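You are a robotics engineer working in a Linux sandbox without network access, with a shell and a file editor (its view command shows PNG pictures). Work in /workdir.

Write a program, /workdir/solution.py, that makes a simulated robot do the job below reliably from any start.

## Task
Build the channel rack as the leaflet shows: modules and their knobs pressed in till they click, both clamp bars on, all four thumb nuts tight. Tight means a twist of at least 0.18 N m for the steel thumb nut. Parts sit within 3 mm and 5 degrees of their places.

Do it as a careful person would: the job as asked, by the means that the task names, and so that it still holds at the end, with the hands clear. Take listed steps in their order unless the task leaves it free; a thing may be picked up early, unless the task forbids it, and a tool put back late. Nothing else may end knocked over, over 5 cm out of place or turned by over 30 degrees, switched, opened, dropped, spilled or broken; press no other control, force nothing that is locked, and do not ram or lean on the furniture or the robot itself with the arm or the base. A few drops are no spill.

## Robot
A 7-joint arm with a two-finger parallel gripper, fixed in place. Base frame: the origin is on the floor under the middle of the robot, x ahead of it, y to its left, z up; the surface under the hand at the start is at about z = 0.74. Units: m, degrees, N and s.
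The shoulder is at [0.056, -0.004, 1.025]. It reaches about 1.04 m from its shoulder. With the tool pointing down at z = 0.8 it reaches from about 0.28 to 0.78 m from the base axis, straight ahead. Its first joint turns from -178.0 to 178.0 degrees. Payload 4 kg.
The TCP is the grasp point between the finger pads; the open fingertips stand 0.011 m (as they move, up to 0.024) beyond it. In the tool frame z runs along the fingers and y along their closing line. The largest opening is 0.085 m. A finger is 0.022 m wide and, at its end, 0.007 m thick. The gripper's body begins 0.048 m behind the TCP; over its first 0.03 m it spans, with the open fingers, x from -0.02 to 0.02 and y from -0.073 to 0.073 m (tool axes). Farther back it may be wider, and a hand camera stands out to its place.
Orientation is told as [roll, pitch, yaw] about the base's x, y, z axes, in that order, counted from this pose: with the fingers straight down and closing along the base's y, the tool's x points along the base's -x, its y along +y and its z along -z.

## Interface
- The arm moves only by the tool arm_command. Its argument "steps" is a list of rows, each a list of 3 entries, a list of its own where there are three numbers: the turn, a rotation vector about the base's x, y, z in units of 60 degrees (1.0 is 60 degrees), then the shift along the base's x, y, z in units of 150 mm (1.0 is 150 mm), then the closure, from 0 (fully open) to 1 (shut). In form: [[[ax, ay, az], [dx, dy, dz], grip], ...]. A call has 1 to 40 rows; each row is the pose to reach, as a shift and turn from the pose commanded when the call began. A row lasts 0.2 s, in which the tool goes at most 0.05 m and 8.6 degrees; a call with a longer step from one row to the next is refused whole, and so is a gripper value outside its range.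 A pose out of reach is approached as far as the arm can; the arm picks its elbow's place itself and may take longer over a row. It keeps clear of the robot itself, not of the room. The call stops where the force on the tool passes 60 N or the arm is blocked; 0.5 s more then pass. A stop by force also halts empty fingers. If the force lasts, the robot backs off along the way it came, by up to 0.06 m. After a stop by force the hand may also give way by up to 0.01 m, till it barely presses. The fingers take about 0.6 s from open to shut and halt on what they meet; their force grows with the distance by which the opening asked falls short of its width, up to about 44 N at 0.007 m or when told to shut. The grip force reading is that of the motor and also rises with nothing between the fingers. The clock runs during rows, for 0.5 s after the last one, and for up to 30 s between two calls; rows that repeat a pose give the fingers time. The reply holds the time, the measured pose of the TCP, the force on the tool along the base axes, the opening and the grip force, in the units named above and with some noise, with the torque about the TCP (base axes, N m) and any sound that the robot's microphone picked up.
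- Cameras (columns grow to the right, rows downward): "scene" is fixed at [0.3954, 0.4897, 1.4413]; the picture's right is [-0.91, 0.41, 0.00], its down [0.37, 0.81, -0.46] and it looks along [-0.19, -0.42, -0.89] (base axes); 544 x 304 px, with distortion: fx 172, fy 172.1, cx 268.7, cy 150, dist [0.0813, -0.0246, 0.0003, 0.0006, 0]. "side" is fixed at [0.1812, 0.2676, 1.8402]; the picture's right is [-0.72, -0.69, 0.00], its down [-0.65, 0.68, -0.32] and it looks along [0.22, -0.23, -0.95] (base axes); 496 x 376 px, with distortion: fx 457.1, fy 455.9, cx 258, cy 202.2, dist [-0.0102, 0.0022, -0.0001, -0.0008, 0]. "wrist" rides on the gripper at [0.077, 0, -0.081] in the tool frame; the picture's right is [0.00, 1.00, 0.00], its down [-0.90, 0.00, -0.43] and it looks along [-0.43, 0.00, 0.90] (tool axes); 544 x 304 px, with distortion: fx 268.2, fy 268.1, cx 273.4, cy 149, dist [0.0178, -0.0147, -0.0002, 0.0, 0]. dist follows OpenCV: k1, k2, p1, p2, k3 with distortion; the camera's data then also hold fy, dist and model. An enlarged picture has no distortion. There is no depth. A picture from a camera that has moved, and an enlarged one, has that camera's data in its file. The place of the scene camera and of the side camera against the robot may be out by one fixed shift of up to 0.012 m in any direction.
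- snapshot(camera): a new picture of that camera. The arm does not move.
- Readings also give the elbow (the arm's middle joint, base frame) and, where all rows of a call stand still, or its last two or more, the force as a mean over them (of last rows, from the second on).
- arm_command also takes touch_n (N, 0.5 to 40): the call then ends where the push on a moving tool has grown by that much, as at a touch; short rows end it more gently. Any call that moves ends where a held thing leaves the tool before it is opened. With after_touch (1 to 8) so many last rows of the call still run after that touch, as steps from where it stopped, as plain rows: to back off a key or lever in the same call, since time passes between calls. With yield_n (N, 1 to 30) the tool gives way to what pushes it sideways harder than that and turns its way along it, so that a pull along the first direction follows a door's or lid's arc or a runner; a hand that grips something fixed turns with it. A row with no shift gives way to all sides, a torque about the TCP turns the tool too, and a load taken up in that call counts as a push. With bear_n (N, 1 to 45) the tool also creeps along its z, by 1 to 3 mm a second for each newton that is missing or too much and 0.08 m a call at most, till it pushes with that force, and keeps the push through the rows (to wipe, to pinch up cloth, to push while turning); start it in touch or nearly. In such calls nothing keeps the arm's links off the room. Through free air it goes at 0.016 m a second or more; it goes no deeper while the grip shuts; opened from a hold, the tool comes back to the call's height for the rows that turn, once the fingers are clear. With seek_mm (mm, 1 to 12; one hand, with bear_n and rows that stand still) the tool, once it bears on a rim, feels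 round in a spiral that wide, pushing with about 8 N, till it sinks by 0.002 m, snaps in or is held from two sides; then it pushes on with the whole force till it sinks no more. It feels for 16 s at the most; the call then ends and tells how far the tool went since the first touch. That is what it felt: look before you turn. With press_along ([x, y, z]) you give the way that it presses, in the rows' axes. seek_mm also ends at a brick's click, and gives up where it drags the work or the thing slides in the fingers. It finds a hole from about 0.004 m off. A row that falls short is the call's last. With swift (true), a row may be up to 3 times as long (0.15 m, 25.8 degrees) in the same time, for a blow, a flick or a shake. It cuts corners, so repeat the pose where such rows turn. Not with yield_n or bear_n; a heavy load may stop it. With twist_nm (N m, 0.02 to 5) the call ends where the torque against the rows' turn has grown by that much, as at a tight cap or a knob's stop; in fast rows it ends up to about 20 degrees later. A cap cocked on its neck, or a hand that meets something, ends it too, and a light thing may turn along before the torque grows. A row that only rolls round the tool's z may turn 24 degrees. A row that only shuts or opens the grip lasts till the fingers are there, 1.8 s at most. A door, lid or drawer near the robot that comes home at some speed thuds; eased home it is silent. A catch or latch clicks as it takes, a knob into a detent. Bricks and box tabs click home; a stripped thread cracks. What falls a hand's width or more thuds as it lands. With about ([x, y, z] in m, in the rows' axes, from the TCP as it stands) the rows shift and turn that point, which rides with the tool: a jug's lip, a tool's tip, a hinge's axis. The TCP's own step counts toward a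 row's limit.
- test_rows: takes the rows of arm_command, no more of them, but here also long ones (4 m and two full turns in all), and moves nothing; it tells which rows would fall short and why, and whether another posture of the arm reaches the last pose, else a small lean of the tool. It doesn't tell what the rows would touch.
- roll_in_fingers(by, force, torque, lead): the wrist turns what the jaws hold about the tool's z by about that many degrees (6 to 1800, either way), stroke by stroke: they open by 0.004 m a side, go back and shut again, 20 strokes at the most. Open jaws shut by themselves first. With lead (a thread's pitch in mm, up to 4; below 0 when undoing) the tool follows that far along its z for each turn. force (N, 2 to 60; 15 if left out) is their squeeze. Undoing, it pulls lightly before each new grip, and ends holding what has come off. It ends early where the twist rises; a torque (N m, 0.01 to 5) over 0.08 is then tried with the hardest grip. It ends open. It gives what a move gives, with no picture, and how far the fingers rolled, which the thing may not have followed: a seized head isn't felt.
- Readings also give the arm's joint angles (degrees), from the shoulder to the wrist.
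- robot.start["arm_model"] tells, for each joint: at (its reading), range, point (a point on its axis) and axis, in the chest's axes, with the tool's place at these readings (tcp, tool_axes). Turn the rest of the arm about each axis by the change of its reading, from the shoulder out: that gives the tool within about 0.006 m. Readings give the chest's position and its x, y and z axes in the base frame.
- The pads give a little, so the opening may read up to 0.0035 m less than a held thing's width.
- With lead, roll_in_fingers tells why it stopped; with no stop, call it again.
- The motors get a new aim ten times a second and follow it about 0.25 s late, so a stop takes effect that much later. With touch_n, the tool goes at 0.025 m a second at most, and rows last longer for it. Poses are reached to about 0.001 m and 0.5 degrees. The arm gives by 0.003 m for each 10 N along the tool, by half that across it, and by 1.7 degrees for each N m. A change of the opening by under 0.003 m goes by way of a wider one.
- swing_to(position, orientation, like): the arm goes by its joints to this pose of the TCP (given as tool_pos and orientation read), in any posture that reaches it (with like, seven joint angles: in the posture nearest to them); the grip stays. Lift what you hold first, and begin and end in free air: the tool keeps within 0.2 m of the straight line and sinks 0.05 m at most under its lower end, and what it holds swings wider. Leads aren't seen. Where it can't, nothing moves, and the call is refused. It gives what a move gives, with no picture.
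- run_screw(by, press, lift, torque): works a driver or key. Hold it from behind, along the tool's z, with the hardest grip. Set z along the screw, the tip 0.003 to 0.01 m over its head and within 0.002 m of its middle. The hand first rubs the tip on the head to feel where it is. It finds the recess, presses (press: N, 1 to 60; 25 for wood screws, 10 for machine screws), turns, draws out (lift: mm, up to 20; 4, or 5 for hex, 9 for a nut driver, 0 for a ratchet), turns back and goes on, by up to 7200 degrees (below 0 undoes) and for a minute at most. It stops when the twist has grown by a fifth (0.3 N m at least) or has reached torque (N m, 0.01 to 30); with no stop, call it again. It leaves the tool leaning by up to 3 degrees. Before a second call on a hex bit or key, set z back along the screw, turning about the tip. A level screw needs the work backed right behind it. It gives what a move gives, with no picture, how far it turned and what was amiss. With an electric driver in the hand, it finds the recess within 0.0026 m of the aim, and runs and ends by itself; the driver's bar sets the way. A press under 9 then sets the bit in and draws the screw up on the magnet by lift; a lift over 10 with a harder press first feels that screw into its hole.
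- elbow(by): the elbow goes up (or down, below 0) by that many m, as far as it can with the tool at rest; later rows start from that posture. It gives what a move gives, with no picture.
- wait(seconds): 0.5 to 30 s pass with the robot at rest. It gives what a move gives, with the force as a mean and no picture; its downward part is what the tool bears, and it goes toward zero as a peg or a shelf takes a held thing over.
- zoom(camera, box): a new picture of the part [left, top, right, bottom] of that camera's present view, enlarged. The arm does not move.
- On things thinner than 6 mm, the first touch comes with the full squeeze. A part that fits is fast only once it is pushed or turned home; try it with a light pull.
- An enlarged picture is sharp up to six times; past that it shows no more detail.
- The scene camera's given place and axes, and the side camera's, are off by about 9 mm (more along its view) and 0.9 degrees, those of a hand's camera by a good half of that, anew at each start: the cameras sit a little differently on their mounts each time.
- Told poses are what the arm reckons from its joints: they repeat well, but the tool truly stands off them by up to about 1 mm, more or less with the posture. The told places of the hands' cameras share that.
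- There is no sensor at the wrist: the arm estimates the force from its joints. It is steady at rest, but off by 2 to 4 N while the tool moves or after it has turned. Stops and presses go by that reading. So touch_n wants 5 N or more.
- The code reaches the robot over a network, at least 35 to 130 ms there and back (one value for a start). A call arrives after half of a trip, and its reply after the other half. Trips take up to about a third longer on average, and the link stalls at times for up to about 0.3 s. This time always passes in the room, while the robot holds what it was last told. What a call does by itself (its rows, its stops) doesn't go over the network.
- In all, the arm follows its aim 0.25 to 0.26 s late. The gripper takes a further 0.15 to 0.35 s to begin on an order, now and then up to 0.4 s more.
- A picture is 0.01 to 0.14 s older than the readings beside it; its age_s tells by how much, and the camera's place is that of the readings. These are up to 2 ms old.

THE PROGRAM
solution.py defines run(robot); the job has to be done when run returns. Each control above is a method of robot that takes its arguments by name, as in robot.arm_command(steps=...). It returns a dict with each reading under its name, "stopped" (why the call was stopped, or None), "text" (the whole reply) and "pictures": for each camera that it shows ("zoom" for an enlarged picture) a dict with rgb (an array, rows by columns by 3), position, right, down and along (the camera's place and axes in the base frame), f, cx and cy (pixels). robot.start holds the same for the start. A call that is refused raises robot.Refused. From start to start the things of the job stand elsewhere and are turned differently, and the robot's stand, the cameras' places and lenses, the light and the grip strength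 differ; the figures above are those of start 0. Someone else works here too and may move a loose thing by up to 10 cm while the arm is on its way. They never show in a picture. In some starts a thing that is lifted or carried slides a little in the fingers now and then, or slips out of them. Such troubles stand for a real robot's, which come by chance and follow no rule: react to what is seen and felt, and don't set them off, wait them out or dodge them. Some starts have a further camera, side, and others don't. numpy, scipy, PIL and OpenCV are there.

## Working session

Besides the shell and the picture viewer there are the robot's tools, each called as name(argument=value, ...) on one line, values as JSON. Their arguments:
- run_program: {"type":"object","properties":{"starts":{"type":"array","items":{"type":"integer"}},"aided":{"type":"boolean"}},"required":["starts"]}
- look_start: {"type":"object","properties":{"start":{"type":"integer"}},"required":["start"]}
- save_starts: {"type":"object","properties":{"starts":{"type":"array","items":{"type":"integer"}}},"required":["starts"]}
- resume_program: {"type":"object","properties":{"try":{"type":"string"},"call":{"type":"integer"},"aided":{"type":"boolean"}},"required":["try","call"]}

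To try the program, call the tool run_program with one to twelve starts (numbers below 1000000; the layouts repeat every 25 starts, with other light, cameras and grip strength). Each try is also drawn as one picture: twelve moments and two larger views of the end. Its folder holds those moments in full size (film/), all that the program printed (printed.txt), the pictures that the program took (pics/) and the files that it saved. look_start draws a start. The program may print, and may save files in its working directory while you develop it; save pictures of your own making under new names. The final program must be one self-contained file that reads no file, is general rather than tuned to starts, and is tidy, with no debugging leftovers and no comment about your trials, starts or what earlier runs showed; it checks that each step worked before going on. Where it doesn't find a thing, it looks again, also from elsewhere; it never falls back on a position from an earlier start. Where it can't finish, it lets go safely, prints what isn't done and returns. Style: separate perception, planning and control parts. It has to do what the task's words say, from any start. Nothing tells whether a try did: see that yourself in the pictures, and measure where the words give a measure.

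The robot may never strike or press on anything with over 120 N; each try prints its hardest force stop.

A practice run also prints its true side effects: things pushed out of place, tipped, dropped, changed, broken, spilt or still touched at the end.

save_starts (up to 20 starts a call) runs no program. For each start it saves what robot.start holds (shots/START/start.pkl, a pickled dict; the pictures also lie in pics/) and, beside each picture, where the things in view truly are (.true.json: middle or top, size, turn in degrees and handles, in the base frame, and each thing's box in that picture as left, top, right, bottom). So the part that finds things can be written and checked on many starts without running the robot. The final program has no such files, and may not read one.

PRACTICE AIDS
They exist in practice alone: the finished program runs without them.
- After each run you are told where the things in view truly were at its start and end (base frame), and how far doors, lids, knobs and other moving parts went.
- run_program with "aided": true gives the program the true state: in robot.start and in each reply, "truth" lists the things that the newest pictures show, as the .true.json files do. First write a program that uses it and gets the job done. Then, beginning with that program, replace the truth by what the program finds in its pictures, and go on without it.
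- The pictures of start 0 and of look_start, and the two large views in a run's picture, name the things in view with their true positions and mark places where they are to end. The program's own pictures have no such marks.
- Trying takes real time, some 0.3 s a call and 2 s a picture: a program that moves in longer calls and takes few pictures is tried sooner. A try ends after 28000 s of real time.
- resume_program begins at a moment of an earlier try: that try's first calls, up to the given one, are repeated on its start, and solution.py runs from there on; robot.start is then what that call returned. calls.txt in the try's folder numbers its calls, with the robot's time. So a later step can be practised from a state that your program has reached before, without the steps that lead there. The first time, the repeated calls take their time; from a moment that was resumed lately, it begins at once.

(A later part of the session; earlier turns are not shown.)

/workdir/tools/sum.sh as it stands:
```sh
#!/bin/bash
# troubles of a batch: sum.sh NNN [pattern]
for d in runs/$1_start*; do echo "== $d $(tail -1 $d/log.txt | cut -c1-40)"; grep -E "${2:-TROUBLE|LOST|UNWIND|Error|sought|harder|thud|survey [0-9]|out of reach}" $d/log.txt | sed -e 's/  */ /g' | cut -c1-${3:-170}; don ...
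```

run_program(starts=[125,126,127,128,129,130,131,132,133,134,135,136])

```text
start 125: the program ran to its end; ended at 1791 s after 929 calls; force stops 0; side effects: none; picture: runs/037_start125/film.png
truly, at the start (base frame, m): rack case middle [0.483, -0.045, 0.785], turned -91.0 degrees; clamp bar middle [0.319, -0.05, 0.761], turned -90.0 degrees; clamp bar middle [0.369, -0.05, 0.761], turned -90.0 degrees; white power module middle [0.501, -0.333, 0.781], turned -14.0 degrees; red preamp module middle [0.378, 0.207, 0.781], turned -90.0 degrees; yellow gate module middle [0.54, 0.28, 0.781], turned -90.0 degrees; blue equaliser module middle [0.516, 0.448, 0.777], turned 88.0 degrees; orange compressor module middle [0.662, 0.207, 0.78], turned 96.0 degrees; purple delay module middle [0.617, 0.103, 0.777], turned 179.0 degrees; green output module middle [0.378, 0.332, 0.781], turned 127.0 degrees; red knob middle [0.45, -0.484, 0.753], turned -99.0 degrees; yellow knob middle [0.267, -0.333, 0.749], turned 17.0 degrees; blue knob middle [0.397, -0.551, 0.749], turned 27.0 degrees; orange knob middle [0.488, -0.556, 0.749], turned 32.0 degrees; purple knob middle [0.303, -0.542, 0.749], turned -107.0 degrees; green knob middle [0.686, -0.319, 0.749], turned -1.0 degrees
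truly, at the end (base frame, m): rack case middle [0.483, -0.045, 0.785], turned -91.0 degrees; clamp bar middle [0.422, -0.043, 0.812], turned -91.0 degrees; clamp bar middle [0.543, -0.045, 0.812], turned -91.0 degrees; white power module middle [0.485, 0.081, 0.792], turned -91.0 degrees; red preamp module middle [0.484, 0.039, 0.792], turned -91.0 degrees; yellow gate module middle [0.483, -0.003, 0.792], turned -91.0 degrees; blue equaliser module middle [0.483, -0.045, 0.792], turned -91.0 degrees; orange compressor module middle [0.482, -0.087, 0.792], turned -91.0 degrees; purple delay module middle [0.481, -0.129, 0.792], turned -91.0 degrees; green output module middle [0.48, -0.171, 0.792], turned -91.0 degrees; red knob middle [0.502, 0.039, 0.818], turned -11.0 degrees; yellow knob middle [0.501, -0.003, 0.818], turned 33.0 degrees; blue knob middle [0.501, -0.045, 0.818], turned 84.0 degrees; orange knob middle [0.5, -0.087, 0.818], turned 111.0 degrees; purple knob middle [0.499, -0.129, 0.818], turned -42.0 degrees; green knob middle [0.498, -0.171, 0.818], turned 74.0 degrees
orange knob: the arm stopped on its way
The rack is built.

start 126: the program ran to its end; ended at 1612 s after 881 calls; force stops 0; side effects: none; picture: runs/037_start126/film.png
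truly, at the start (base frame, m): rack case middle [0.459, -0.395, 0.785], turned -137.0 degrees; clamp bar middle [0.334, -0.26, 0.761], turned -136.0 degrees; clamp bar middle [0.369, -0.296, 0.761], turned -136.0 degrees; white power module middle [0.289, -0.672, 0.781], turned -37.0 degrees; red preamp module middle [0.518, -0.099, 0.781], turned 48.0 degrees; yellow gate module middle [0.755, -0.147, 0.781], turned 61.0 degrees; blue equaliser module middle [0.657, -0.024, 0.781], turned -135.0 degrees; orange compressor module middle [0.62, -0.204, 0.781], turned 27.0 degrees; purple delay module middle [0.844, -0.045, 0.777], turned -121.0 degrees; green output module middle [0.605, -0.075, 0.781], turned -135.0 degrees; red knob middle [0.412, -0.806, 0.749], turned -141.0 degrees; yellow knob middle [0.399, -0.614, 0.749], turned 22.0 degrees; blue knob middle [0.165, -0.588, 0.753], turned 133.0 degrees; orange knob middle [0.199, -0.316, 0.749], turned -34.0 degrees; purple knob middle [0.159, -0.415, 0.753], turned 94.0 degrees; green knob middle [0.179, -0.444, 0.753], turned 110.0 degrees
truly, at the end (base frame, m): rack case middle [0.459, -0.394, 0.785], turned -138.0 degrees; clamp bar middle [0.419, -0.35, 0.812], turned -137.0 degrees; clamp bar middle [0.498, -0.439, 0.812], turned -138.0 degrees; white power module middle [0.552, -0.309, 0.792], turned -138.0 degrees; red preamp module middle [0.521, -0.338, 0.792], turned -138.0 degrees; yellow gate module middle [0.49, -0.366, 0.792], turned -138.0 degrees; blue equaliser module middle [0.459, -0.394, 0.792], turned -138.0 degrees; orange compressor module middle [0.428, -0.423, 0.792], turned -138.0 degrees; purple delay module middle [0.397, -0.451, 0.792], turned -137.0 degrees; green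 output module middle [0.366, -0.479, 0.792], turned -138.0 degrees; red knob middle [0.533, -0.351, 0.818], turned -153.0 degrees; yellow knob middle [0.502, -0.379, 0.818], turned 107.0 degrees; blue knob middle [0.471, -0.408, 0.818], turned 165.0 degrees; orange knob middle [0.44, -0.436, 0.818], turned -16.0 degrees; purple knob middle [0.409, -0.464, 0.818], turned 123.0 degrees; green knob middle [0.378, -0.493, 0.818], turned -172.0 degrees
red module: it did not click
purple module: the fingers missed it
The rack is built.

start 127: the program ran to its end; ended at 2602 s after 1327 calls; force stops 0; side effects: none; picture: runs/037_start127/film.png
truly, at the start (base frame, m): rack case middle [0.377, -0.423, 0.785], turned -134.0 degrees; clamp bar middle [0.23, -0.304, 0.761], turned -135.0 degrees; clamp bar middle [0.265, -0.34, 0.761], turned -135.0 degrees; white power module middle [0.198, -0.636, 0.781], turned -135.0 degrees; red preamp module middle [0.556, -0.231, 0.781], turned 138.0 degrees; yellow gate module middle [0.696, -0.035, 0.777], turned -136.0 degrees; blue equaliser module middle [0.552, -0.053, 0.781], turned -135.0 degrees; orange compressor module middle [0.619, -0.294, 0.781], turned -57.0 degrees; purple delay module middle [0.667, -0.168, 0.781], turned -135.0 degrees; green output module middle [0.501, -0.105, 0.781], turned -135.0 degrees; red knob middle [0.209, -0.722, 0.753], turned -151.0 degrees; yellow knob middle [0.142, -0.691, 0.753], turned -37.0 degrees; blue knob middle [0.106, -0.6, 0.753], turned -152.0 degrees; orange knob middle [0.17, -0.803, 0.749], turned -77.0 degrees; purple knob middle [-0.123, -0.668, 0.749], turned 52.0 degrees; green knob middle [-0.05, -0.593, 0.753], turned -49.0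 degrees
truly, at the end (base frame, m): rack case middle [0.377, -0.423, 0.785], turned -134.0 degrees; clamp bar middle [0.333, -0.381, 0.812], turned -134.0 degrees; clamp bar middle [0.421, -0.465, 0.812], turned -134.0 degrees; white power module middle [0.464, -0.332, 0.792], turned -134.0 degrees; red preamp module middle [0.435, -0.362, 0.792], turned -134.0 degrees; yellow gate module middle [0.406, -0.393, 0.792], turned -134.0 degrees; blue equaliser module middle [0.377, -0.423, 0.792], turned -134.0 degrees; orange compressor module middle [0.348, -0.453, 0.792], turned -134.0 degrees; purple delay module middle [0.319, -0.484, 0.792], turned -134.0 degrees; green output module middle [0.29, -0.514, 0.792], turned -134.0 degrees; red knob middle [0.448, -0.375, 0.818], turned -148.0 degrees; yellow knob middle [0.419, -0.405, 0.818], turned 2.0 degrees; blue knob middle [0.39, -0.435, 0.818], turned -110.0 degrees; orange knob middle [0.361, -0.466, 0.818], turned -78.0 degrees; purple knob middle [0.332, -0.496, 0.818], turned 114.0 degrees; green knob middle [0.303, -0.526, 0.818], turned 8.0 degrees
red module: the arm stopped on its way
yellow module: the fingers missed it
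yellow module: it did not click
yellow module: it did not click
yellow module: it did not click
yellow module: the arm stopped on its way
front left nut: the arm stopped on its way
front left nut: the arm stopped on its way
The rack is built.

start 128: the program ran to its end; ended at 1409 s after 721 calls; force stops 0; side effects: none; picture: runs/037_start128/film.png
truly, at the start (base frame, m): rack case middle [0.585, -0.144, 0.785], turned -89.0 degrees; clamp bar middle [0.419, -0.15, 0.761], turned -90.0 degrees; clamp bar middle [0.469, -0.15, 0.761], turned -90.0 degrees; white power module middle [0.653, -0.428, 0.781], turned -102.0 degrees; red preamp module middle [0.49, 0.381, 0.777], turned -63.0 degrees; yellow gate module middle [0.655, 0.36, 0.777], turned -96.0 degrees; blue equaliser module middle [0.478, 0.253, 0.781], turned -90.0 degrees; orange compressor module middle [0.668, 0.124, 0.781], turned -55.0 degrees; purple delay module middle [0.64, 0.253, 0.781], turned -90.0 degrees; green output module middle [0.453, 0.118, 0.781], turned -63.0 degrees; red knob middle [0.68, -0.528, 0.753], turned 179.0 degrees; yellow knob middle [0.361, -0.553, 0.749], turned 35.0 degrees; blue knob middle [0.395, -0.606, 0.749], turned 7.0 degrees; orange knob middle [0.467, -0.659, 0.749], turned 61.0 degrees; purple knob middle [0.467, -0.487, 0.753], turned -7.0 degrees; green knob middle [0.703, -0.183, 0.749], turned -91.0 degrees
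truly, at the end (base frame, m): rack case middle [0.585, -0.144, 0.785], turned -89.0 degrees; clamp bar middle [0.525, -0.144, 0.812], turned -89.0 degrees; clamp bar middle [0.644, -0.143, 0.812], turned -89.0 degrees; white power module middle [0.582, -0.018, 0.792], turned -89.0 degrees; red preamp module middle [0.583, -0.06, 0.792], turned -89.0 degrees; yellow gate module middle [0.584, -0.102, 0.792], turned -89.0 degrees; blue equaliser module middle [0.585, -0.144, 0.792], turned -89.0 degrees; orange compressor module middle [0.586, -0.186, 0.792], turned -89.0 degrees; purple delay module middle [0.587, -0.228, 0.792], turned -89.0 degrees; green output module middle [0.588, -0.27, 0.792], turned -89.0 degrees; red knob middle [0.601, -0.06, 0.818], turned -140.0 degrees; yellow knob middle [0.602, -0.102, 0.818], turned 37.0 degrees; blue knob middle [0.603, -0.144, 0.818], turned 69.0 degrees; orange knob middle [0.604, -0.186, 0.818], turned 119.0 degrees; purple knob middle [0.605, -0.228, 0.818], turned 32.0 degrees; green knob middle [0.606, -0.27, 0.818], turned -83.0 degrees
back bar: the arm stopped on its way
The rack is built.

start 129: the program ran to its end; ended at 2091 s after 778 calls; force stops 0; side effects: none; picture: runs/037_start129/film.png
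truly, at the start (base frame, m): rack case middle [0.442, -0.379, 0.785], turned -135.0 degrees; clamp bar middle [0.332, -0.261, 0.761], turned -135.0 degrees; clamp bar middle [0.367, -0.296, 0.761], turned -135.0 degrees; white power module middle [0.138, -0.779, 0.777], turned 47.0 degrees; red preamp module middle [0.552, -0.114, 0.781], turned -137.0 degrees; yellow gate module middle [0.716, -0.182, 0.781], turned -137.0 degrees; blue equaliser module middle [0.751, 0.032, 0.777], turned -13.0 degrees; orange compressor module middle [0.663, -0.232, 0.781], turned -137.0 degrees; purple delay module middle [0.769, -0.133, 0.781], turned -137.0 degrees; green output module middle [0.606, -0.064, 0.781], turned -137.0 degrees; red knob middle [0.188, -0.53, 0.753], turned -89.0 degrees; yellow knob middle [0.527, -0.466, 0.749], turned -45.0 degrees; blue knob middle [0.135, -0.404, 0.749], turned 148.0 degrees; orange knob middle [0.316, -0.61, 0.753], turned 121.0 degrees; purple knob middle [0.244, -0.63, 0.753], turned 84.0 degrees; green knob middle [0.246, -0.542, 0.753], turned 28.0 degrees
truly, at the end (base frame, m): rack case middle [0.443, -0.379, 0.785], turned -135.0 degrees; clamp bar middle [0.486, -0.421, 0.812], turned -135.0 degrees; clamp bar middle [0.401, -0.336, 0.812], turned -135.0 degrees; white power module middle [0.532, -0.29, 0.792], turned -135.0 degrees; red preamp module middle [0.502, -0.32, 0.792], turned -135.0 degrees; yellow gate module middle [0.472, -0.349, 0.792], turned -135.0 degrees; blue equaliser module middle [0.443, -0.379, 0.792], turned -135.0 degrees; orange compressor module middle [0.413, -0.408, 0.792], turned -135.0 degrees; purple delay module middle [0.383, -0.438, 0.792], turned -135.0 degrees; green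 output module middle [0.353, -0.468, 0.792], turned -135.0 degrees; red knob middle [0.515, -0.332, 0.818], turned -63.0 degrees; yellow knob middle [0.485, -0.362, 0.818], turned -45.0 degrees; blue knob middle [0.455, -0.392, 0.818], turned -28.0 degrees; orange knob middle [0.425, -0.421, 0.818], turned 158.0 degrees; purple knob middle [0.396, -0.451, 0.818], turned 113.0 degrees; green knob middle [0.366, -0.48, 0.818], turned 54.0 degrees
orange module: the arm stopped on its way
red knob: it is not where it was seen
red knob: it is not where it was seen
back bar: the arm stopped on its way
front bar: there was no way to grasp it as it lay
front bar: the fingers met something
front bar: there was no way to grasp it as it lay
front bar: the fingers met something
front bar: the fingers met something
front bar: the fingers met something
front bar: there was no way to grasp it as it lay
front bar: the fingers met something
front bar: the arm stopped on its way
front bar: it has not stayed in its place
Stopped: 10 attempts failed.
Not done: front bar, back left nut, front right nut, back right nut, front left nut.

start 130: the program ran to its end; ended at 1439 s after 725 calls; force stops 0; side effects: none; picture: runs/037_start130/film.png
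truly, at the start (base frame, m): rack case middle [0.362, -0.339, 0.785], turned -136.0 degrees; clamp bar middle [0.223, -0.232, 0.761], turned -132.0 degrees; clamp bar middle [0.26, -0.266, 0.761], turned -132.0 degrees; white power module middle [0.026, -0.719, 0.777], turned 21.0 degrees; red preamp module middle [0.512, -0.095, 0.781], turned -42.0 degrees; yellow gate module middle [0.669, -0.125, 0.781], turned 83.0 degrees; blue equaliser module middle [0.554, 0.019, 0.781], turned -135.0 degrees; orange compressor module middle [0.567, -0.198, 0.781], turned -135.0 degrees; purple delay module middle [0.753, -0.011, 0.777], turned 54.0 degrees; green output module middle [0.664, 0.098, 0.777], turned -17.0 degrees; red knob middle [0.153, -0.777, 0.749], turned -136.0 degrees; yellow knob middle [-0.14, -0.574, 0.749], turned -18.0 degrees; blue knob middle [0.054, -0.435, 0.753], turned 103.0 degrees; orange knob middle [0.112, -0.496, 0.753], turned -11.0 degrees; purple knob middle [0.07, -0.508, 0.753], turned -139.0 degrees; green knob middle [0.328, -0.544, 0.749], turned -87.0 degrees
truly, at the end (base frame, m): rack case middle [0.362, -0.338, 0.785], turned -136.0 degrees; clamp bar middle [0.319, -0.294, 0.812], turned -136.0 degrees; clamp bar middle [0.404, -0.382, 0.812], turned -136.0 degrees; white power module middle [0.452, -0.251, 0.792], turned -136.0 degrees; red preamp module middle [0.422, -0.28, 0.792], turned -136.0 degrees; yellow gate module middle [0.392, -0.309, 0.792], turned -136.0 degrees; blue equaliser module middle [0.362, -0.338, 0.792], turned -136.0 degrees; orange compressor module middle [0.331, -0.367, 0.792], turned -136.0 degrees; purple delay module middle [0.301, -0.397, 0.792], turned -136.0 degrees; green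 output module middle [0.271, -0.426, 0.792], turned -136.0 degrees; red knob middle [0.434, -0.293, 0.818], turned -99.0 degrees; yellow knob middle [0.404, -0.322, 0.818], turned 41.0 degrees; blue knob middle [0.374, -0.351, 0.818], turned 149.0 degrees; orange knob middle [0.344, -0.38, 0.818], turned 26.0 degrees; purple knob middle [0.314, -0.409, 0.818], turned -96.0 degrees; green knob middle [0.283, -0.439, 0.818], turned -89.0 degrees
yellow knob: the fingers missed it
The rack is built.

start 131: the program ran to its end; ended at 1054 s after 415 calls; force stops 0; side effects: none; picture: runs/037_start131/film.png
truly, at the start (base frame, m): rack case middle [0.443, 0.105, 0.785], turned -86.0 degrees; clamp bar middle [0.269, 0.1, 0.761], turned -90.0 degrees; clamp bar middle [0.319, 0.1, 0.761], turned -90.0 degrees; white power module middle [0.322, -0.411, 0.777], turned -111.0 degrees; red preamp module middle [0.314, 0.369, 0.781], turned 49.0 degrees; yellow gate module middle [0.508, 0.441, 0.781], turned -68.0 degrees; blue equaliser module middle [0.342, 0.479, 0.781], turned 84.0 degrees; orange compressor module middle [0.5, 0.356, 0.781], turned -89.0 degrees; purple delay module middle [0.493, 0.523, 0.781], turned -90.0 degrees; green output module middle [0.34, 0.618, 0.777], turned -61.0 degrees; red knob middle [0.257, -0.188, 0.753], turned -169.0 degrees; yellow knob middle [0.297, -0.223, 0.753], turned 139.0 degrees; blue knob middle [0.575, -0.377, 0.749], turned -102.0 degrees; orange knob middle [0.387, -0.178, 0.753], turned 72.0 degrees; purple knob middle [0.394, -0.304, 0.753], turned 88.0 degrees; green knob middle [0.332, -0.316, 0.753], turned 162.0 degrees
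truly, at the end (base frame, m): rack case middle [0.443, 0.105, 0.785], turned -86.0 degrees; clamp bar middle [0.269, 0.1, 0.761], turned -90.0 degrees; clamp bar middle [0.319, 0.1, 0.761], turned -90.0 degrees; white power module middle [0.434, 0.231, 0.792], turned -86.0 degrees; red preamp module middle [0.437, 0.189, 0.792], turned -86.0 degrees; yellow gate module middle [0.44, 0.147, 0.792], turned -86.0 degrees; blue equaliser module middle [0.443, 0.105, 0.792], turned -86.0 degrees; orange compressor module middle [0.446, 0.063, 0.792], turned -86.0 degrees; purple delay module middle [0.449, 0.021, 0.792], turned -87.0 degrees; green output module middle [0.452, -0.021, 0.792], turned -86.0 degrees; red knob middle [0.257, -0.188, 0.753], turned -169.0 degrees; yellow knob middle [0.297, -0.223, 0.753], turned 139.0 degrees; blue knob middle [0.575, -0.377, 0.749], turned -102.0 degrees; orange knob middle [0.387, -0.178, 0.753], turned 72.0 degrees; purple knob middle [0.394, -0.304, 0.753], turned 88.0 degrees; green knob middle [0.332, -0.316, 0.753], turned 162.0 degrees
red knob: it is not where it was seen
red knob: it is not where it was seen
red knob: it is not where it was seen
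red knob: it is not where it was seen
red knob: it is not where it was seen
red knob: it is not where it was seen
red knob: it is not where it was seen
red knob: it is not where it was seen
red knob: it is not where it was seen
red knob: it is not where it was seen
Stopped: 10 attempts failed.
Not done: red knob, yellow knob, blue knob, orange knob, purple knob, green knob, back bar, front bar, back left nut, front right nut, back right nut, front left nut.

start 132: the program ran to its end; ended at 1525 s after 797 calls; force stops 0; side effects: none; picture: runs/037_start132/film.png
truly, at the start (base frame, m): rack case middle [0.429, -0.425, 0.785], turned -138.0 degrees; clamp bar middle [0.296, -0.296, 0.761], turned -135.0 degrees; clamp bar middle [0.332, -0.332, 0.761], turned -135.0 degrees; white power module middle [0.122, -0.515, 0.781], turned -48.0 degrees; red preamp module middle [0.476, -0.151, 0.781], turned 47.0 degrees; yellow gate module middle [0.714, -0.209, 0.781], turned -101.0 degrees; blue equaliser module middle [0.62, -0.059, 0.781], turned -133.0 degrees; orange compressor module middle [0.638, -0.276, 0.781], turned -133.0 degrees; purple delay module middle [0.813, -0.07, 0.777], turned 119.0 degrees; green output module middle [0.57, -0.112, 0.781], turned -133.0 degrees; red knob middle [0.255, -0.541, 0.749], turned -41.0 degrees; yellow knob middle [-0.028, -0.557, 0.749], turned 66.0 degrees; blue knob middle [0.064, -0.733, 0.749], turned 61.0 degrees; orange knob middle [0.307, -0.672, 0.753], turned 20.0 degrees; purple knob middle [0.163, -0.57, 0.753], turned 141.0 degrees; green knob middle [0.073, -0.665, 0.753], turned -60.0 degrees
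truly, at the end (base frame, m): rack case middle [0.429, -0.425, 0.785], turned -138.0 degrees; clamp bar middle [0.388, -0.381, 0.812], turned -138.0 degrees; clamp bar middle [0.469, -0.469, 0.812], turned -138.0 degrees; white power module middle [0.522, -0.34, 0.792], turned -138.0 degrees; red preamp module middle [0.491, -0.368, 0.792], turned -138.0 degrees; yellow gate module middle [0.46, -0.396, 0.792], turned -138.0 degrees; blue equaliser module middle [0.429, -0.425, 0.792], turned -138.0 degrees; orange compressor module middle [0.398, -0.453, 0.792], turned -138.0 degrees; purple delay module middle [0.367, -0.481, 0.792], turned -138.0 degrees; green output module middle [0.336, -0.509, 0.792], turned -138.0 degrees; red knob middle [0.503, -0.381, 0.818], turned -155.0 degrees; yellow knob middle [0.472, -0.41, 0.818], turned 67.0 degrees; blue knob middle [0.441, -0.438, 0.818], turned 133.0 degrees; orange knob middle [0.41, -0.466, 0.818], turned 31.0 degrees; purple knob middle [0.379, -0.494, 0.818], turned 173.0 degrees; green knob middle [0.348, -0.523, 0.818], turned 13.0 degrees
yellow module: the arm stopped on its way
front bar: the arm stopped on its way
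The rack is built.

start 133: the program ran to its end; ended at 1294 s after 684 calls; force stops 0; side effects: none; picture: runs/037_start133/film.png
truly, at the start (base frame, m): rack case middle [0.512, 0.039, 0.785], turned -85.0 degrees; clamp bar middle [0.319, 0.05, 0.761], turned -90.0 degrees; clamp bar middle [0.369, 0.05, 0.761], turned -90.0 degrees; white power module middle [0.457, -0.337, 0.781], turned -175.0 degrees; red preamp module middle [0.384, 0.294, 0.781], turned -88.0 degrees; yellow gate module middle [0.562, 0.379, 0.781], turned 97.0 degrees; blue equaliser module middle [0.379, 0.44, 0.781], turned -88.0 degrees; orange compressor module middle [0.545, 0.299, 0.781], turned -88.0 degrees; purple delay module middle [0.552, 0.561, 0.777], turned 99.0 degrees; green output module middle [0.381, 0.367, 0.781], turned -88.0 degrees; red knob middle [0.592, -0.198, 0.753], turned 172.0 degrees; yellow knob middle [0.268, -0.236, 0.749], turned 9.0 degrees; blue knob middle [0.263, -0.3, 0.749], turned 147.0 degrees; orange knob middle [0.436, -0.238, 0.753], turned -112.0 degrees; purple knob middle [0.267, -0.121, 0.749], turned -4.0 degrees; green knob middle [0.396, -0.245, 0.753], turned -2.0 degrees
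truly, at the end (base frame, m): rack case middle [0.511, 0.039, 0.785], turned -85.0 degrees; clamp bar middle [0.452, 0.034, 0.812], turned -85.0 degrees; clamp bar middle [0.57, 0.043, 0.812], turned -85.0 degrees; white power module middle [0.501, 0.165, 0.792], turned -85.0 degrees; red preamp module middle [0.504, 0.123, 0.792], turned -85.0 degrees; yellow gate module middle [0.508, 0.081, 0.792], turned -85.0 degrees; blue equaliser module middle [0.511, 0.039, 0.792], turned -85.0 degrees; orange compressor module middle [0.514, -0.002, 0.792], turned -85.0 degrees; purple delay module middle [0.518, -0.044, 0.792], turned -85.0 degrees; green output module middle [0.521, -0.086, 0.792], turned -85.0 degrees; red knob middle [0.522, 0.125, 0.818], turned -162.0 degrees; yellow knob middle [0.526, 0.083, 0.818], turned 32.0 degrees; blue knob middle [0.529, 0.041, 0.818], turned 176.0 degrees; orange knob middle [0.532, -0.001, 0.818], turned -67.0 degrees; purple knob middle [0.536, -0.043, 0.818], turned 30.0 degrees; green knob middle [0.539, -0.085, 0.818], turned 37.0 degrees
The rack is built.

start 134: the program ran to its end; ended at 1302 s after 676 calls; force stops 0; side effects: none; picture: runs/037_start134/film.png
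truly, at the start (base frame, m): rack case middle [0.349, -0.428, 0.785], turned -136.0 degrees; clamp bar middle [0.221, -0.305, 0.761], turned -135.0 degrees; clamp bar middle [0.257, -0.34, 0.761], turned -135.0 degrees; white power module middle [0.152, -0.585, 0.781], turned -119.0 degrees; red preamp module middle [0.449, -0.156, 0.781], turned -135.0 degrees; yellow gate module middle [0.615, -0.219, 0.781], turned -135.0 degrees; blue equaliser module middle [0.551, -0.084, 0.781], turned -179.0 degrees; orange compressor module middle [0.564, -0.271, 0.781], turned -135.0 degrees; purple delay module middle [0.667, -0.168, 0.781], turned -135.0 degrees; green output module middle [0.695, -0.083, 0.777], turned 49.0 degrees; red knob middle [0.065, -0.379, 0.749], turned -21.0 degrees; yellow knob middle [0.39, -0.552, 0.749], turned -168.0 degrees; blue knob middle [0.189, -0.785, 0.749], turned -70.0 degrees; orange knob middle [0.106, -0.345, 0.749], turned -94.0 degrees; purple knob middle [0.032, -0.587, 0.753], turned 148.0 degrees; green knob middle [0.181, -0.871, 0.749], turned -153.0 degrees
truly, at the end (base frame, m): rack case middle [0.348, -0.428, 0.785], turned -136.0 degrees; clamp bar middle [0.308, -0.384, 0.812], turned -136.0 degrees; clamp bar middle [0.39, -0.471, 0.812], turned -136.0 degrees; white power module middle [0.44, -0.341, 0.792], turned -136.0 degrees; red preamp module middle [0.409, -0.37, 0.792], turned -136.0 degrees; yellow gate module middle [0.379, -0.399, 0.792], turned -136.0 degrees; blue equaliser module middle [0.348, -0.428, 0.792], turned -136.0 degrees; orange compressor module middle [0.318, -0.457, 0.792], turned -136.0 degrees; purple delay module middle [0.288, -0.486, 0.792], turned -136.0 degrees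; green output module middle [0.257, -0.515, 0.792], turned -136.0 degrees; red knob middle [0.422, -0.383, 0.818], turned 22.0 degrees; yellow knob middle [0.391, -0.412, 0.818], turned -6.0 degrees; blue knob middle [0.361, -0.441, 0.818], turned -66.0 degrees; orange knob middle [0.331, -0.47, 0.818], turned -58.0 degrees; purple knob middle [0.3, -0.499, 0.818], turned -166.0 degrees; green knob middle [0.27, -0.528, 0.818], turned -117.0 degrees
The rack is built.

start 135: the program ran to its end; ended at 1457 s after 772 calls; force stops 0; side effects: none; picture: runs/037_start135/film.png
truly, at the start (base frame, m): rack case middle [0.542, -0.093, 0.785], turned -87.0 degrees; clamp bar middle [0.369, -0.1, 0.761], turned -90.0 degrees; clamp bar middle [0.419, -0.1, 0.761], turned -90.0 degrees; white power module middle [0.629, -0.415, 0.781], turned -162.0 degrees; red preamp module middle [0.421, 0.152, 0.781], turned -90.0 degrees; yellow gate module middle [0.583, 0.225, 0.781], turned -90.0 degrees; blue equaliser module middle [0.471, 0.3, 0.781], turned 93.0 degrees; orange compressor module middle [0.583, 0.152, 0.781], turned -90.0 degrees; purple delay module middle [0.572, 0.417, 0.777], turned -88.0 degrees; green output module middle [0.401, 0.229, 0.781], turned -80.0 degrees; red knob middle [0.328, -0.505, 0.749], turned -82.0 degrees; yellow knob middle [0.503, -0.447, 0.753], turned 49.0 degrees; blue knob middle [0.575, -0.587, 0.749], turned -20.0 degrees; orange knob middle [0.618, -0.509, 0.753], turned 157.0 degrees; purple knob middle [0.637, -0.585, 0.749], turned 144.0 degrees; green knob middle [0.317, -0.318, 0.749], turned -112.0 degrees
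truly, at the end (base frame, m): rack case middle [0.541, -0.093, 0.785], turned -87.0 degrees; clamp bar middle [0.482, -0.096, 0.812], turned -87.0 degrees; clamp bar middle [0.601, -0.088, 0.812], turned -87.0 degrees; white power module middle [0.535, 0.033, 0.792], turned -87.0 degrees; red preamp module middle [0.537, -0.009, 0.792], turned -87.0 degrees; yellow gate module middle [0.539, -0.051, 0.792], turned -87.0 degrees; blue equaliser module middle [0.541, -0.093, 0.792], turned -87.0 degrees; orange compressor module middle [0.544, -0.134, 0.792], turned -87.0 degrees; purple delay module middle [0.546, -0.176, 0.792], turned -87.0 degrees; green output module middle [0.548, -0.218, 0.792], turned -87.0 degrees; red knob middle [0.555, -0.008, 0.818], turned -68.0 degrees; yellow knob middle [0.557, -0.05, 0.818], turned 97.0 degrees; blue knob middle [0.559, -0.092, 0.818], turned 31.0 degrees; orange knob middle [0.562, -0.133, 0.818], turned -128.0 degrees; purple knob middle [0.564, -0.176, 0.818], turned -167.0 degrees; green knob middle [0.566, -0.217, 0.818], turned -77.0 degrees
green module: it did not click
red knob: the fingers missed it
The rack is built.

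start 136: the program ran to its end; ended at 1662 s after 806 calls; force stops 0; side effects: none; picture: runs/037_start136/film.png
truly, at the start (base frame, m): rack case middle [0.514, -0.104, 0.785], turned -96.0 degrees; clamp bar middle [0.334, -0.107, 0.761], turned -91.0 degrees; clamp bar middle [0.384, -0.108, 0.761], turned -91.0 degrees; white power module middle [0.54, -0.36, 0.781], turned -90.0 degrees; red preamp module middle [0.378, 0.157, 0.781], turned -90.0 degrees; yellow gate module middle [0.584, 0.253, 0.781], turned -119.0 degrees; blue equaliser module middle [0.547, 0.413, 0.777], turned 83.0 degrees; orange compressor module middle [0.54, 0.157, 0.781], turned -90.0 degrees; purple delay module middle [0.346, 0.406, 0.777], turned 60.0 degrees; green output module middle [0.395, 0.278, 0.781], turned -64.0 degrees; red knob middle [0.658, -0.329, 0.749], turned -48.0 degrees; yellow knob middle [0.444, -0.365, 0.753], turned -11.0 degrees; blue knob middle [0.273, -0.182, 0.749], turned 140.0 degrees; orange knob middle [0.332, -0.421, 0.753], turned -118.0 degrees; purple knob middle [0.32, -0.592, 0.749], turned 126.0 degrees; green knob middle [0.432, -0.528, 0.753], turned -87.0 degrees
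truly, at the end (base frame, m): rack case middle [0.513, -0.104, 0.785], turned -96.0 degrees; clamp bar middle [0.454, -0.099, 0.812], turned -96.0 degrees; clamp bar middle [0.573, -0.11, 0.812], turned -95.0 degrees; white power module middle [0.526, 0.021, 0.792], turned -96.0 degrees; red preamp module middle [0.522, -0.021, 0.792], turned -96.0 degrees; yellow gate module middle [0.518, -0.063, 0.792], turned -96.0 degrees; blue equaliser module middle [0.513, -0.104, 0.792], turned -96.0 degrees; orange compressor module middle [0.509, -0.146, 0.792], turned -96.0 degrees; purple delay module middle [0.505, -0.188, 0.792], turned -96.0 degrees; green output module middle [0.501, -0.23, 0.792], turned -96.0 degrees; red knob middle [0.54, -0.023, 0.818], turned 34.0 degrees; yellow knob middle [0.536, -0.064, 0.818], turned 23.0 degrees; blue knob middle [0.531, -0.106, 0.818], turned 175.0 degrees; orange knob middle [0.527, -0.148, 0.818], turned -68.0 degrees; purple knob middle [0.523, -0.19, 0.818], turned -173.0 degrees; green knob middle [0.519, -0.232, 0.818], turned -9.0 degrees
red module: the arm stopped on its way
back right nut: the arm stopped on its way
front left nut: the arm stopped on its way
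The rack is built.
```

```bash
cd /workdir && tools/sum.sh 037 'TROUBLE|LOST|Error|examined|guesses|pull|resting' 150 | head -150
```

```text
== runs/037_start125 [926 1784s] saved frontleftnut
[241 466s] TROUBLE orange knob the arm stopped on its way
[241 466s] LOST orange knob [ 491.68 -551.15 867.21 0.2 -0.2 -52.1 ] [506.02 18.57 64.77 0.2 -0.2 39.16] snap
[254 486s] guesses [(0.59, array([ 506., -567., 753.]), 71), (0.37, array([ 689., -658., 761.]), 110), (0.31, array([ 692., -577., 752.]), 75), (0.3, 
[265 526s] examined knob 4 - sup 0.87 seen 3.9 [ 511. -571. 749. -89. 7. -122.] 89
[271 549s] resting place [ 435.45 -443.87 762.76 -48.65 5.32 -90.12]
[289 590s] guesses [(0.7, array([ 436., -447., 754.]), 75), (0.22, array([ 310., -280., 756.]), 57), (0.19, array([ 381., -229., 758.]), 65), (0.18, a
[301 632s] examined knob 4 - sup 0.82 seen 3.9 [ 445. -448. 753. -85. -56. -103.] 87
[307 656s] resting place [ 435.45 -443.87 762.53 -3.9 -5.8 -150.8 ]
[337 726s] examined knob 4 - sup 0.86 seen 3.9 [ 429. -444. 761. 1. -0. -80.] 1
== runs/037_start126 [878 1605s] saved frontleftnut
[91 189s] TROUBLE red module it did not click
[166 335s] TROUBLE purple module the fingers missed it
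[187 374s] examined module 3 - sup 0.68 seen 2.8 [ 913. -25. 793. -0. 1. -119.] 1
== runs/037_start127 [1324 2595s] saved frontleftnut
[76 150s] TROUBLE red module the arm stopped on its way
[76 150s] LOST red module [ 552.29 -238.92 921.31 -0.5 0.1 140.9 ] [-254.45 -1.27 117.83 -0.5 0.1 -85.32] snap thud
[87 169s] guesses [(0.49, array([ 552., -165., 785.]), 5), (0.33, array([ 472., -324., 831.]), 156), (0.31, array([ 374., -247., 803.]), 153), (0.3, a
[97 209s] examined module 4 - sup 0.69 seen 3.0 [ 552. -165. 794. -0. 42. 144.] 42
[104 240s] resting place [ 556.45 -207.51 797.48 -0. 0. -67.69]
[135 320s] examined module 4 - sup 0.68 seen 3.5 [ 556. -206. 797. -0. 0. -68.] 0
[158 373s] TROUBLE yellow module the fingers missed it
[182 425s] examined module 4 - sup 0.69 seen 3.7 [ 656. 6. 793. -0. 1. -136.] 1
[197 462s] TROUBLE yellow module it did not click
[198 465s] resting place [635.28 77.07 797.48 0. 0. -82.48]
[221 510s] TROUBLE yellow module it did not click
[232 526s] TROUBLE yellow module it did not click
[233 529s] resting place [635.28 77.07 797.48 0. 0. -82.53]
[246 557s] TROUBLE yellow module the arm stopped on its way
[246 557s] LOST yellow module [635.69 74.39 922.09 0.1 0. -83.1 ] [-538.35 -157.85 118.61 0.1 0. 50.68] 
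[259 575s] guesses [(0.54, array([624., 6., 766.]), 78), (0.23, array([812., 181., 779.]), 150), (0.23, array([773., 173., 810.]), 133)]
[270 617s] examined module 4 - sup 0.72 seen 3.5 [ 624. -8. 767. -40. 81. -127.] 83
[275 645s] resting place [607. 76.47 771.61 -90. 83.95 7.96]
[294 685s] guesses [(0.64, array([609., 63., 765.]), 78)]
[305 728s] examined module 4 - sup 0.73 seen 3.6 [608. 76. 760. 0. 86. 98.] 86
[311 750s] resting place [ 607. 76.47 797.48 0. 0. -172.04]
[341 817s] examined module 4 - sup 0.78 seen 3.8 [ 607. 76. 793. 0. 1. -172.] 1
[1053 2011s] TROUBLE front left nut the arm stopped on its way
[1053 2011s] LOST nut [ -83.37 -702.19 779.58 -0.2 -0. -101.32] [ 519.86 -139.63 -23.9 -0.2 -0. 32.47] 
[1076 2058s] examined nut 4 - sup 0.83 seen 4.0 [-124. -704. 740. -179. 1. -179.] 179
[1082 2085s] resting place [ -15.75 -573.29 756.23 167.59 70.04 114.29]
[1083 2088s] TROUBLE front left nut the arm stopped on its way
[1083 2088s] LOST nut [-123.73 -703.54 763.58 -179.1 0.5 -179.51] [ 548.75 -167.83 -39.9 -179.1 0.5 -45.73] 
[1107 2136s] examined nut 4 - sup 0.83 seen 3.9 [-124. -703. 740. 179. -1. -43.] 179
[1112 2158s] resting place [ -15.75 -573.29 756.04 -123.26 48.36 -168.64]
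[1131 2207s] guesses [(0.31, array([ -22., -564., 757.]), 67), (0.17, array([ 101., -419., 752.]), 157), (0.15, array([ 150., -473., 756.]), 114), (0.
[1143 2248s] examined nut 4 - sup 0.84 seen 3.7 [ -19. -570. 757. 90. -5. 36.] 90
[1149 2272s] resting place [ -15.75 -573.29 761.12 19.55 -1.77 42.45]
[1179 2342s] examined nut 4 - sup 0.95 seen 3.6 [ -20. -569. 759. -0. 0. 29.] 0
== runs/037_start128 [718 1402s] saved frontleftnut
[273 521s] TROUBLE back bar the arm stopped on its way
[273 521s] LOST bar [ 471.85 -150.21 871.45 5.88 -0.07 -89.91] [ 4.72 -114.33 69.49 5.88 -0.07 -1.12] snap
[294 570s] examined bar 3 - sup 0.82 seen 2.7 [ 475. -148. 765. 0. 0. 91.] 0
== runs/037_start129 [775 2083s] saved fail
[134 250s] TROUBLE orange module the arm stopped on its way
[134 250s] LOST orange module [ 662.77 -232.53 920.45 -0.8 0.2 -136.9 ] [-258.59 50.16 117.81 -0.8 0.2 -1.8 ] snap
[157 296s] examined module 4 - sup 0.71 seen 3.6 [ 658. -219. 796. 0. 0. -129.] 0
[216 409s] TROUBLE red knob it is not where it was seen
[242 461s] examined knob 4 - sup 0.94 seen 3.9 [ 189. -531. 762. 1. 0. -25.] 1
[244 476s] TROUBLE red knob it is not where it was seen
[269 529s] examined knob 4 - sup 0.94 seen 3.9 [ 189. -531. 762. 1. 0. -15.] 1
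[369 720s] TROUBLE back bar the arm stopped on its way
[369 720s] LOST bar [ 390.6 -321.05 871.61 5.2 0.3 -134.9 ] [ -3.3 -79.24 68.97 5.2 0.3 0.2 ] snap
[382 743s] guesses [(0.35, array([ 392., -313., 759.]), 80), (0.32, array([ 354., -352., 758.]), 80), (0.31, array([ 422., -284., 763.]), 103), (0.28,
[392 783s] examined bar 4 - sup 0.75 seen 2.4 [ 380. -318. 759. 69. 2. -135.] 69
[410 826s] pull [array([152., -95., -7., 180., -50., 90.]), array([185., -95., -7., 180., -50., 90.])]
[417 883s] TROUBLE front bar there was no way to grasp it as it lay
[430 903s] guesses [(0.37, array([ 385., -320., 759.]), 77), (0.34, array([ 354., -352., 758.]), 80), (0.32, array([ 411., -294., 760.]), 79)]
[441 940s] examined bar 4 - sup 0.83 seen 2.4 [ 389. -309. 759. 69. -1. -135.] 69
[444 976s] TROUBLE front bar the fingers met something
[457 1000s] guesses [(0.38, array([ 394., -312., 762.]), 76), (0.36, array([ 352., -354., 759.]), 82), (0.34, array([ 429., -277., 765.]), 102), (0.29
[467 1033s] examined bar 4 - sup 0.76 seen 2.9 [ 380. -319. 757. 67. 1. -135.] 67
[467 1033s] pull [array([152., -98., -10., 180., -50., 90.]), array([185., -98., -10., 180., -50., 90.])]
[474 1093s] pulled [-3.1 6.8 7.8]
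[475 1096s] TROUBLE front bar there was no way to grasp it as it lay
[488 1119s] guesses [(0.35, array([ 353., -353., 758.]), 81), (0.34, array([ 410., -296., 757.]), 83), (0.33, array([ 379., -328., 761.]), 94), (0.29,
[498 1153s] examined bar 4 - sup 0.82 seen 2.1 [ 381. -341. 757. -90. 1. -135.] 90
[503 1198s] TROUBLE front bar the fingers met something
[515 1220s] guesses [(0.37, array([ 410., -296., 759.]), 105), (0.35, array([ 367., -339., 757.]), 108), (0.31, array([ 339., -367., 763.]), 81)]
[525 1257s] examined bar 4 - sup 0.83 seen 2.4 [ 381. -341. 755. -90. 1. -135.] 90
[528 1294s] TROUBLE front bar the fingers met something
[542 1318s] guesses [(0.36, array([ 370., -336., 759.]), 72), (0.35, array([ 403., -303., 759.]), 75), (0.31, array([ 340., -366., 771.]), 83)]
[552 1353s] examined bar 4 - sup 0.82 seen 2.7 [ 381. -340. 758. -90. 1. -135.] 90
[557 1398s] TROUBLE front bar the fingers met something
[569 1419s] guesses [(0.36, array([ 369., -337., 756.]), 72), (0.35, array([ 407., -299., 757.]), 107), (0.31, array([ 337., -368., 759.]), 79), (0.3,
[580 1456s] examined bar 4 - sup 0.80 seen 2.8 [ 379. -342. 753. -90. 1. -135.] 90
[585 1498s] resting place None
[603 1528s] guesses [(0.42, array([ 379., -335., 758.]), 88), (0.35, array([ 410., -303., 758.]), 88), (0.35, array([ 348., -365., 766.]), 87), (0.3, 
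[615 1570s] examined bar 4 - sup 0.79 seen 2.4 [ 415. -307. 754. -64. -2. -135.] 64
[615 1570s] pull None
[615 1570s] TROUBLE front bar there was no way to grasp it as it lay
[629 1606s] guesses [(0.38, array([ 369., -345., 761.]), 94), (0.32, array([ 447., -266., 764.]), 88), (0.32, array([ 414., -299., 764.]), 86), (0.28,
[641 1648s] examined bar 4 - sup 0.75 seen 2.8 [ 373. -334. 761. 90. 2. -135.] 90
[646 1693s] TROUBLE front bar the fingers met something
[659 1717s] guesses [(0.34, array([ 421., -293., 759.]), 89), (0.32, array([ 383., -333., 770.]), 107), (0.32, array([ 350., -365., 760.]), 91), (0.28
[670 1759s] examined bar 4 - sup 0.74 seen 2.5 [ 375. -346. 759. -90. 1. -135.] 90
[676 1808s] resting place [ 333.26 -261.51 770.28 -45. 0.63 -135.11]
[679 1824s] TROUBLE front bar the arm stopped on its way
[679 1824s] LOST bar [ 361.98 -539.8 1062.78 -73.31 -6.33 159.09] [171.38 55.51 260.13 -73.31 -6.33 -65.81] 
[691 1843s] guesses [(0.23, array([ 135., -558., 751.]), 11), (0.23, array([ 185., -514., 758.]), 133), (0.22, array([ 275., -751., 758.]), 64), (0.21
[715 1883s] guesses [(0.47, array([ 148., -549., 757.]), 177), (0.34, array([ 121., -579., 784.]), 167), (0.31, array([ 178., -522., 759.]), 178), (0.
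[724 1933s] examined bar 4 - sup 0.81 seen 3.8 [ 148. -549. 762. 0. -0. -138.] 0
[730 1975s] resting place [ 333.26 -261.51 765.84 0. 0. -135.11]
[757 2040s] examined bar 3 - sup 0.91 seen 2.7 [ 335. -262. 765. 0. 0. -135.] 0
[775 2083s] TROUBLE front bar it has not stayed in its place
== runs/037_start130 [722 1432s] saved frontleftnut
[213 410s] TROUBLE yellow knob the fingers missed it
[238 461s] examined knob 4 - sup 0.83 seen 3.9 [ -85. -598. 757. -1. -0. 82.] 1
== runs/037_start131 [410 1039s] saved fail
[197 377s] TROUBLE red knob it is not where it was seen
[218 434s] examined knob 3 - sup 0.84 seen 2.9 [ 258. -188. 762. 2. -3. -86.] 3
[221 449s] TROUBLE red knob it is not where it was seen
[242 509s] examined knob 3 - sup 0.77 seen 3.0 [ 258. -188. 762. 1. 1. 164.] 1
[245 523s] TROUBLE red knob it is not where it was seen
[266 584s] examined knob 3 - sup 0.82 seen 2.9 [ 258. -188. 762. -1. 0. 168.] 1
[269 598s] TROUBLE red knob it is not where it was seen
[290 659s] examined knob 3 - sup 0.81 seen 2.9 [ 258. -188. 762. -0. -0. -142.] 0
[293 674s] TROUBLE red knob it is not where it was seen
[314 734s] examined knob 3 - sup 0.80 seen 2.9 [ 258. -188. 762. 0. 1. 174.] 1
[316 748s] TROUBLE red knob it is not where it was seen
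[337 807s] examined knob 3 - sup 0.87 seen 2.9 [ 258. -188. 762. -0. -1. -0.] 1
[339 820s] TROUBLE red knob it is not where it was seen
[360 880s] examined knob 3 - sup 0.80 seen 3.0 [ 258. -188. 762. 0. -0. -26.] 0
[362 894s] TROUBLE red knob it is not where it was seen
[383 953s] examined knob 3 - sup 0.83 seen 3.0 [ 258. -188. 762. -0. -0. 29.] 1
[386 967s] TROUBLE red knob it is not where it was seen
[407 1024s] examined knob 3 - sup 0.81 seen 2.9 [ 258. -188. 762. 1. 2. 133.] 3
[410 1039s] TROUBLE red knob it is not where it was seen
== runs/037_start132 [794 1518s] saved frontleftnut
[95 186s] TROUBLE yellow module the arm stopped on its way
[95 186s] LOST yellow module [ 711.78 -207.92 820.13 0. 0. -101.2 ] [-353.89 31.53 17.88 0. 0. 36.44] snap
[118 234s] examined module 4 - sup 0.71 seen 3.1 [ 694. -204. 796. -0. 1. -101.] 1
[321 614s] TROUBLE front bar the arm stopped on its way
[321 614s] LOST bar [ 297.21 -294.02 789.7 0.2 0. -135.02] [ 10.46 -184.18 -12.55 0.2 0. 2.62] 
[342 663s] examined bar 3 - sup 0.90 seen 2.5 [ 297. -294. 765. -0. 0. 45.] 0
== runs/037_start133 [681 1287s] saved frontleftnut
== runs/037_start134 [672 1294s] saved frontleftnut
== runs/037_start135 [769 1451s] saved frontleftnut
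[179 323s] TROUBLE green module it did not click
[198 352s] TROUBLE red knob the fingers missed it
[228 424s] examined knob 4 - sup 0.92 seen 3.9 [ 322. -414. 758. 0. 0. 80.] 0
== runs/037_start136 [803 1656s] saved frontleftnut
[80 149s] TROUBLE red module the arm stopped on its way
[80 149s] LOST red module [418.03 169.5 922.02 -0.1 -0.1 -90.2 ] [-262.83 -123.65 118.65 -0.1 -0.1 5.55] snap
[100 197s] examined module 3 - sup 0.59 seen 2.9 [347. 182. 797. 0. -1. -94.] 1
[522 1050s] TROUBLE back right nut the arm stopped on its way
[522 1050s] LOST nut [ 542.65 -559.04 778.57 -0.1 0.34 -48.95] [449.54 73.37 -24.8 -0.1 0.34 46.8 ] 
[534 1066s] guesses [(0.53, array([ 547., -559., 753.]), 25)]
[545 1102s] examined nut 4 - sup 0.90 seen 3.7 [ 546. -563. 756. 11. 24. -71.] 26
[640 1303s] resting place [ 440.83 -438.68 759.56 0. 0. 19.14]
```

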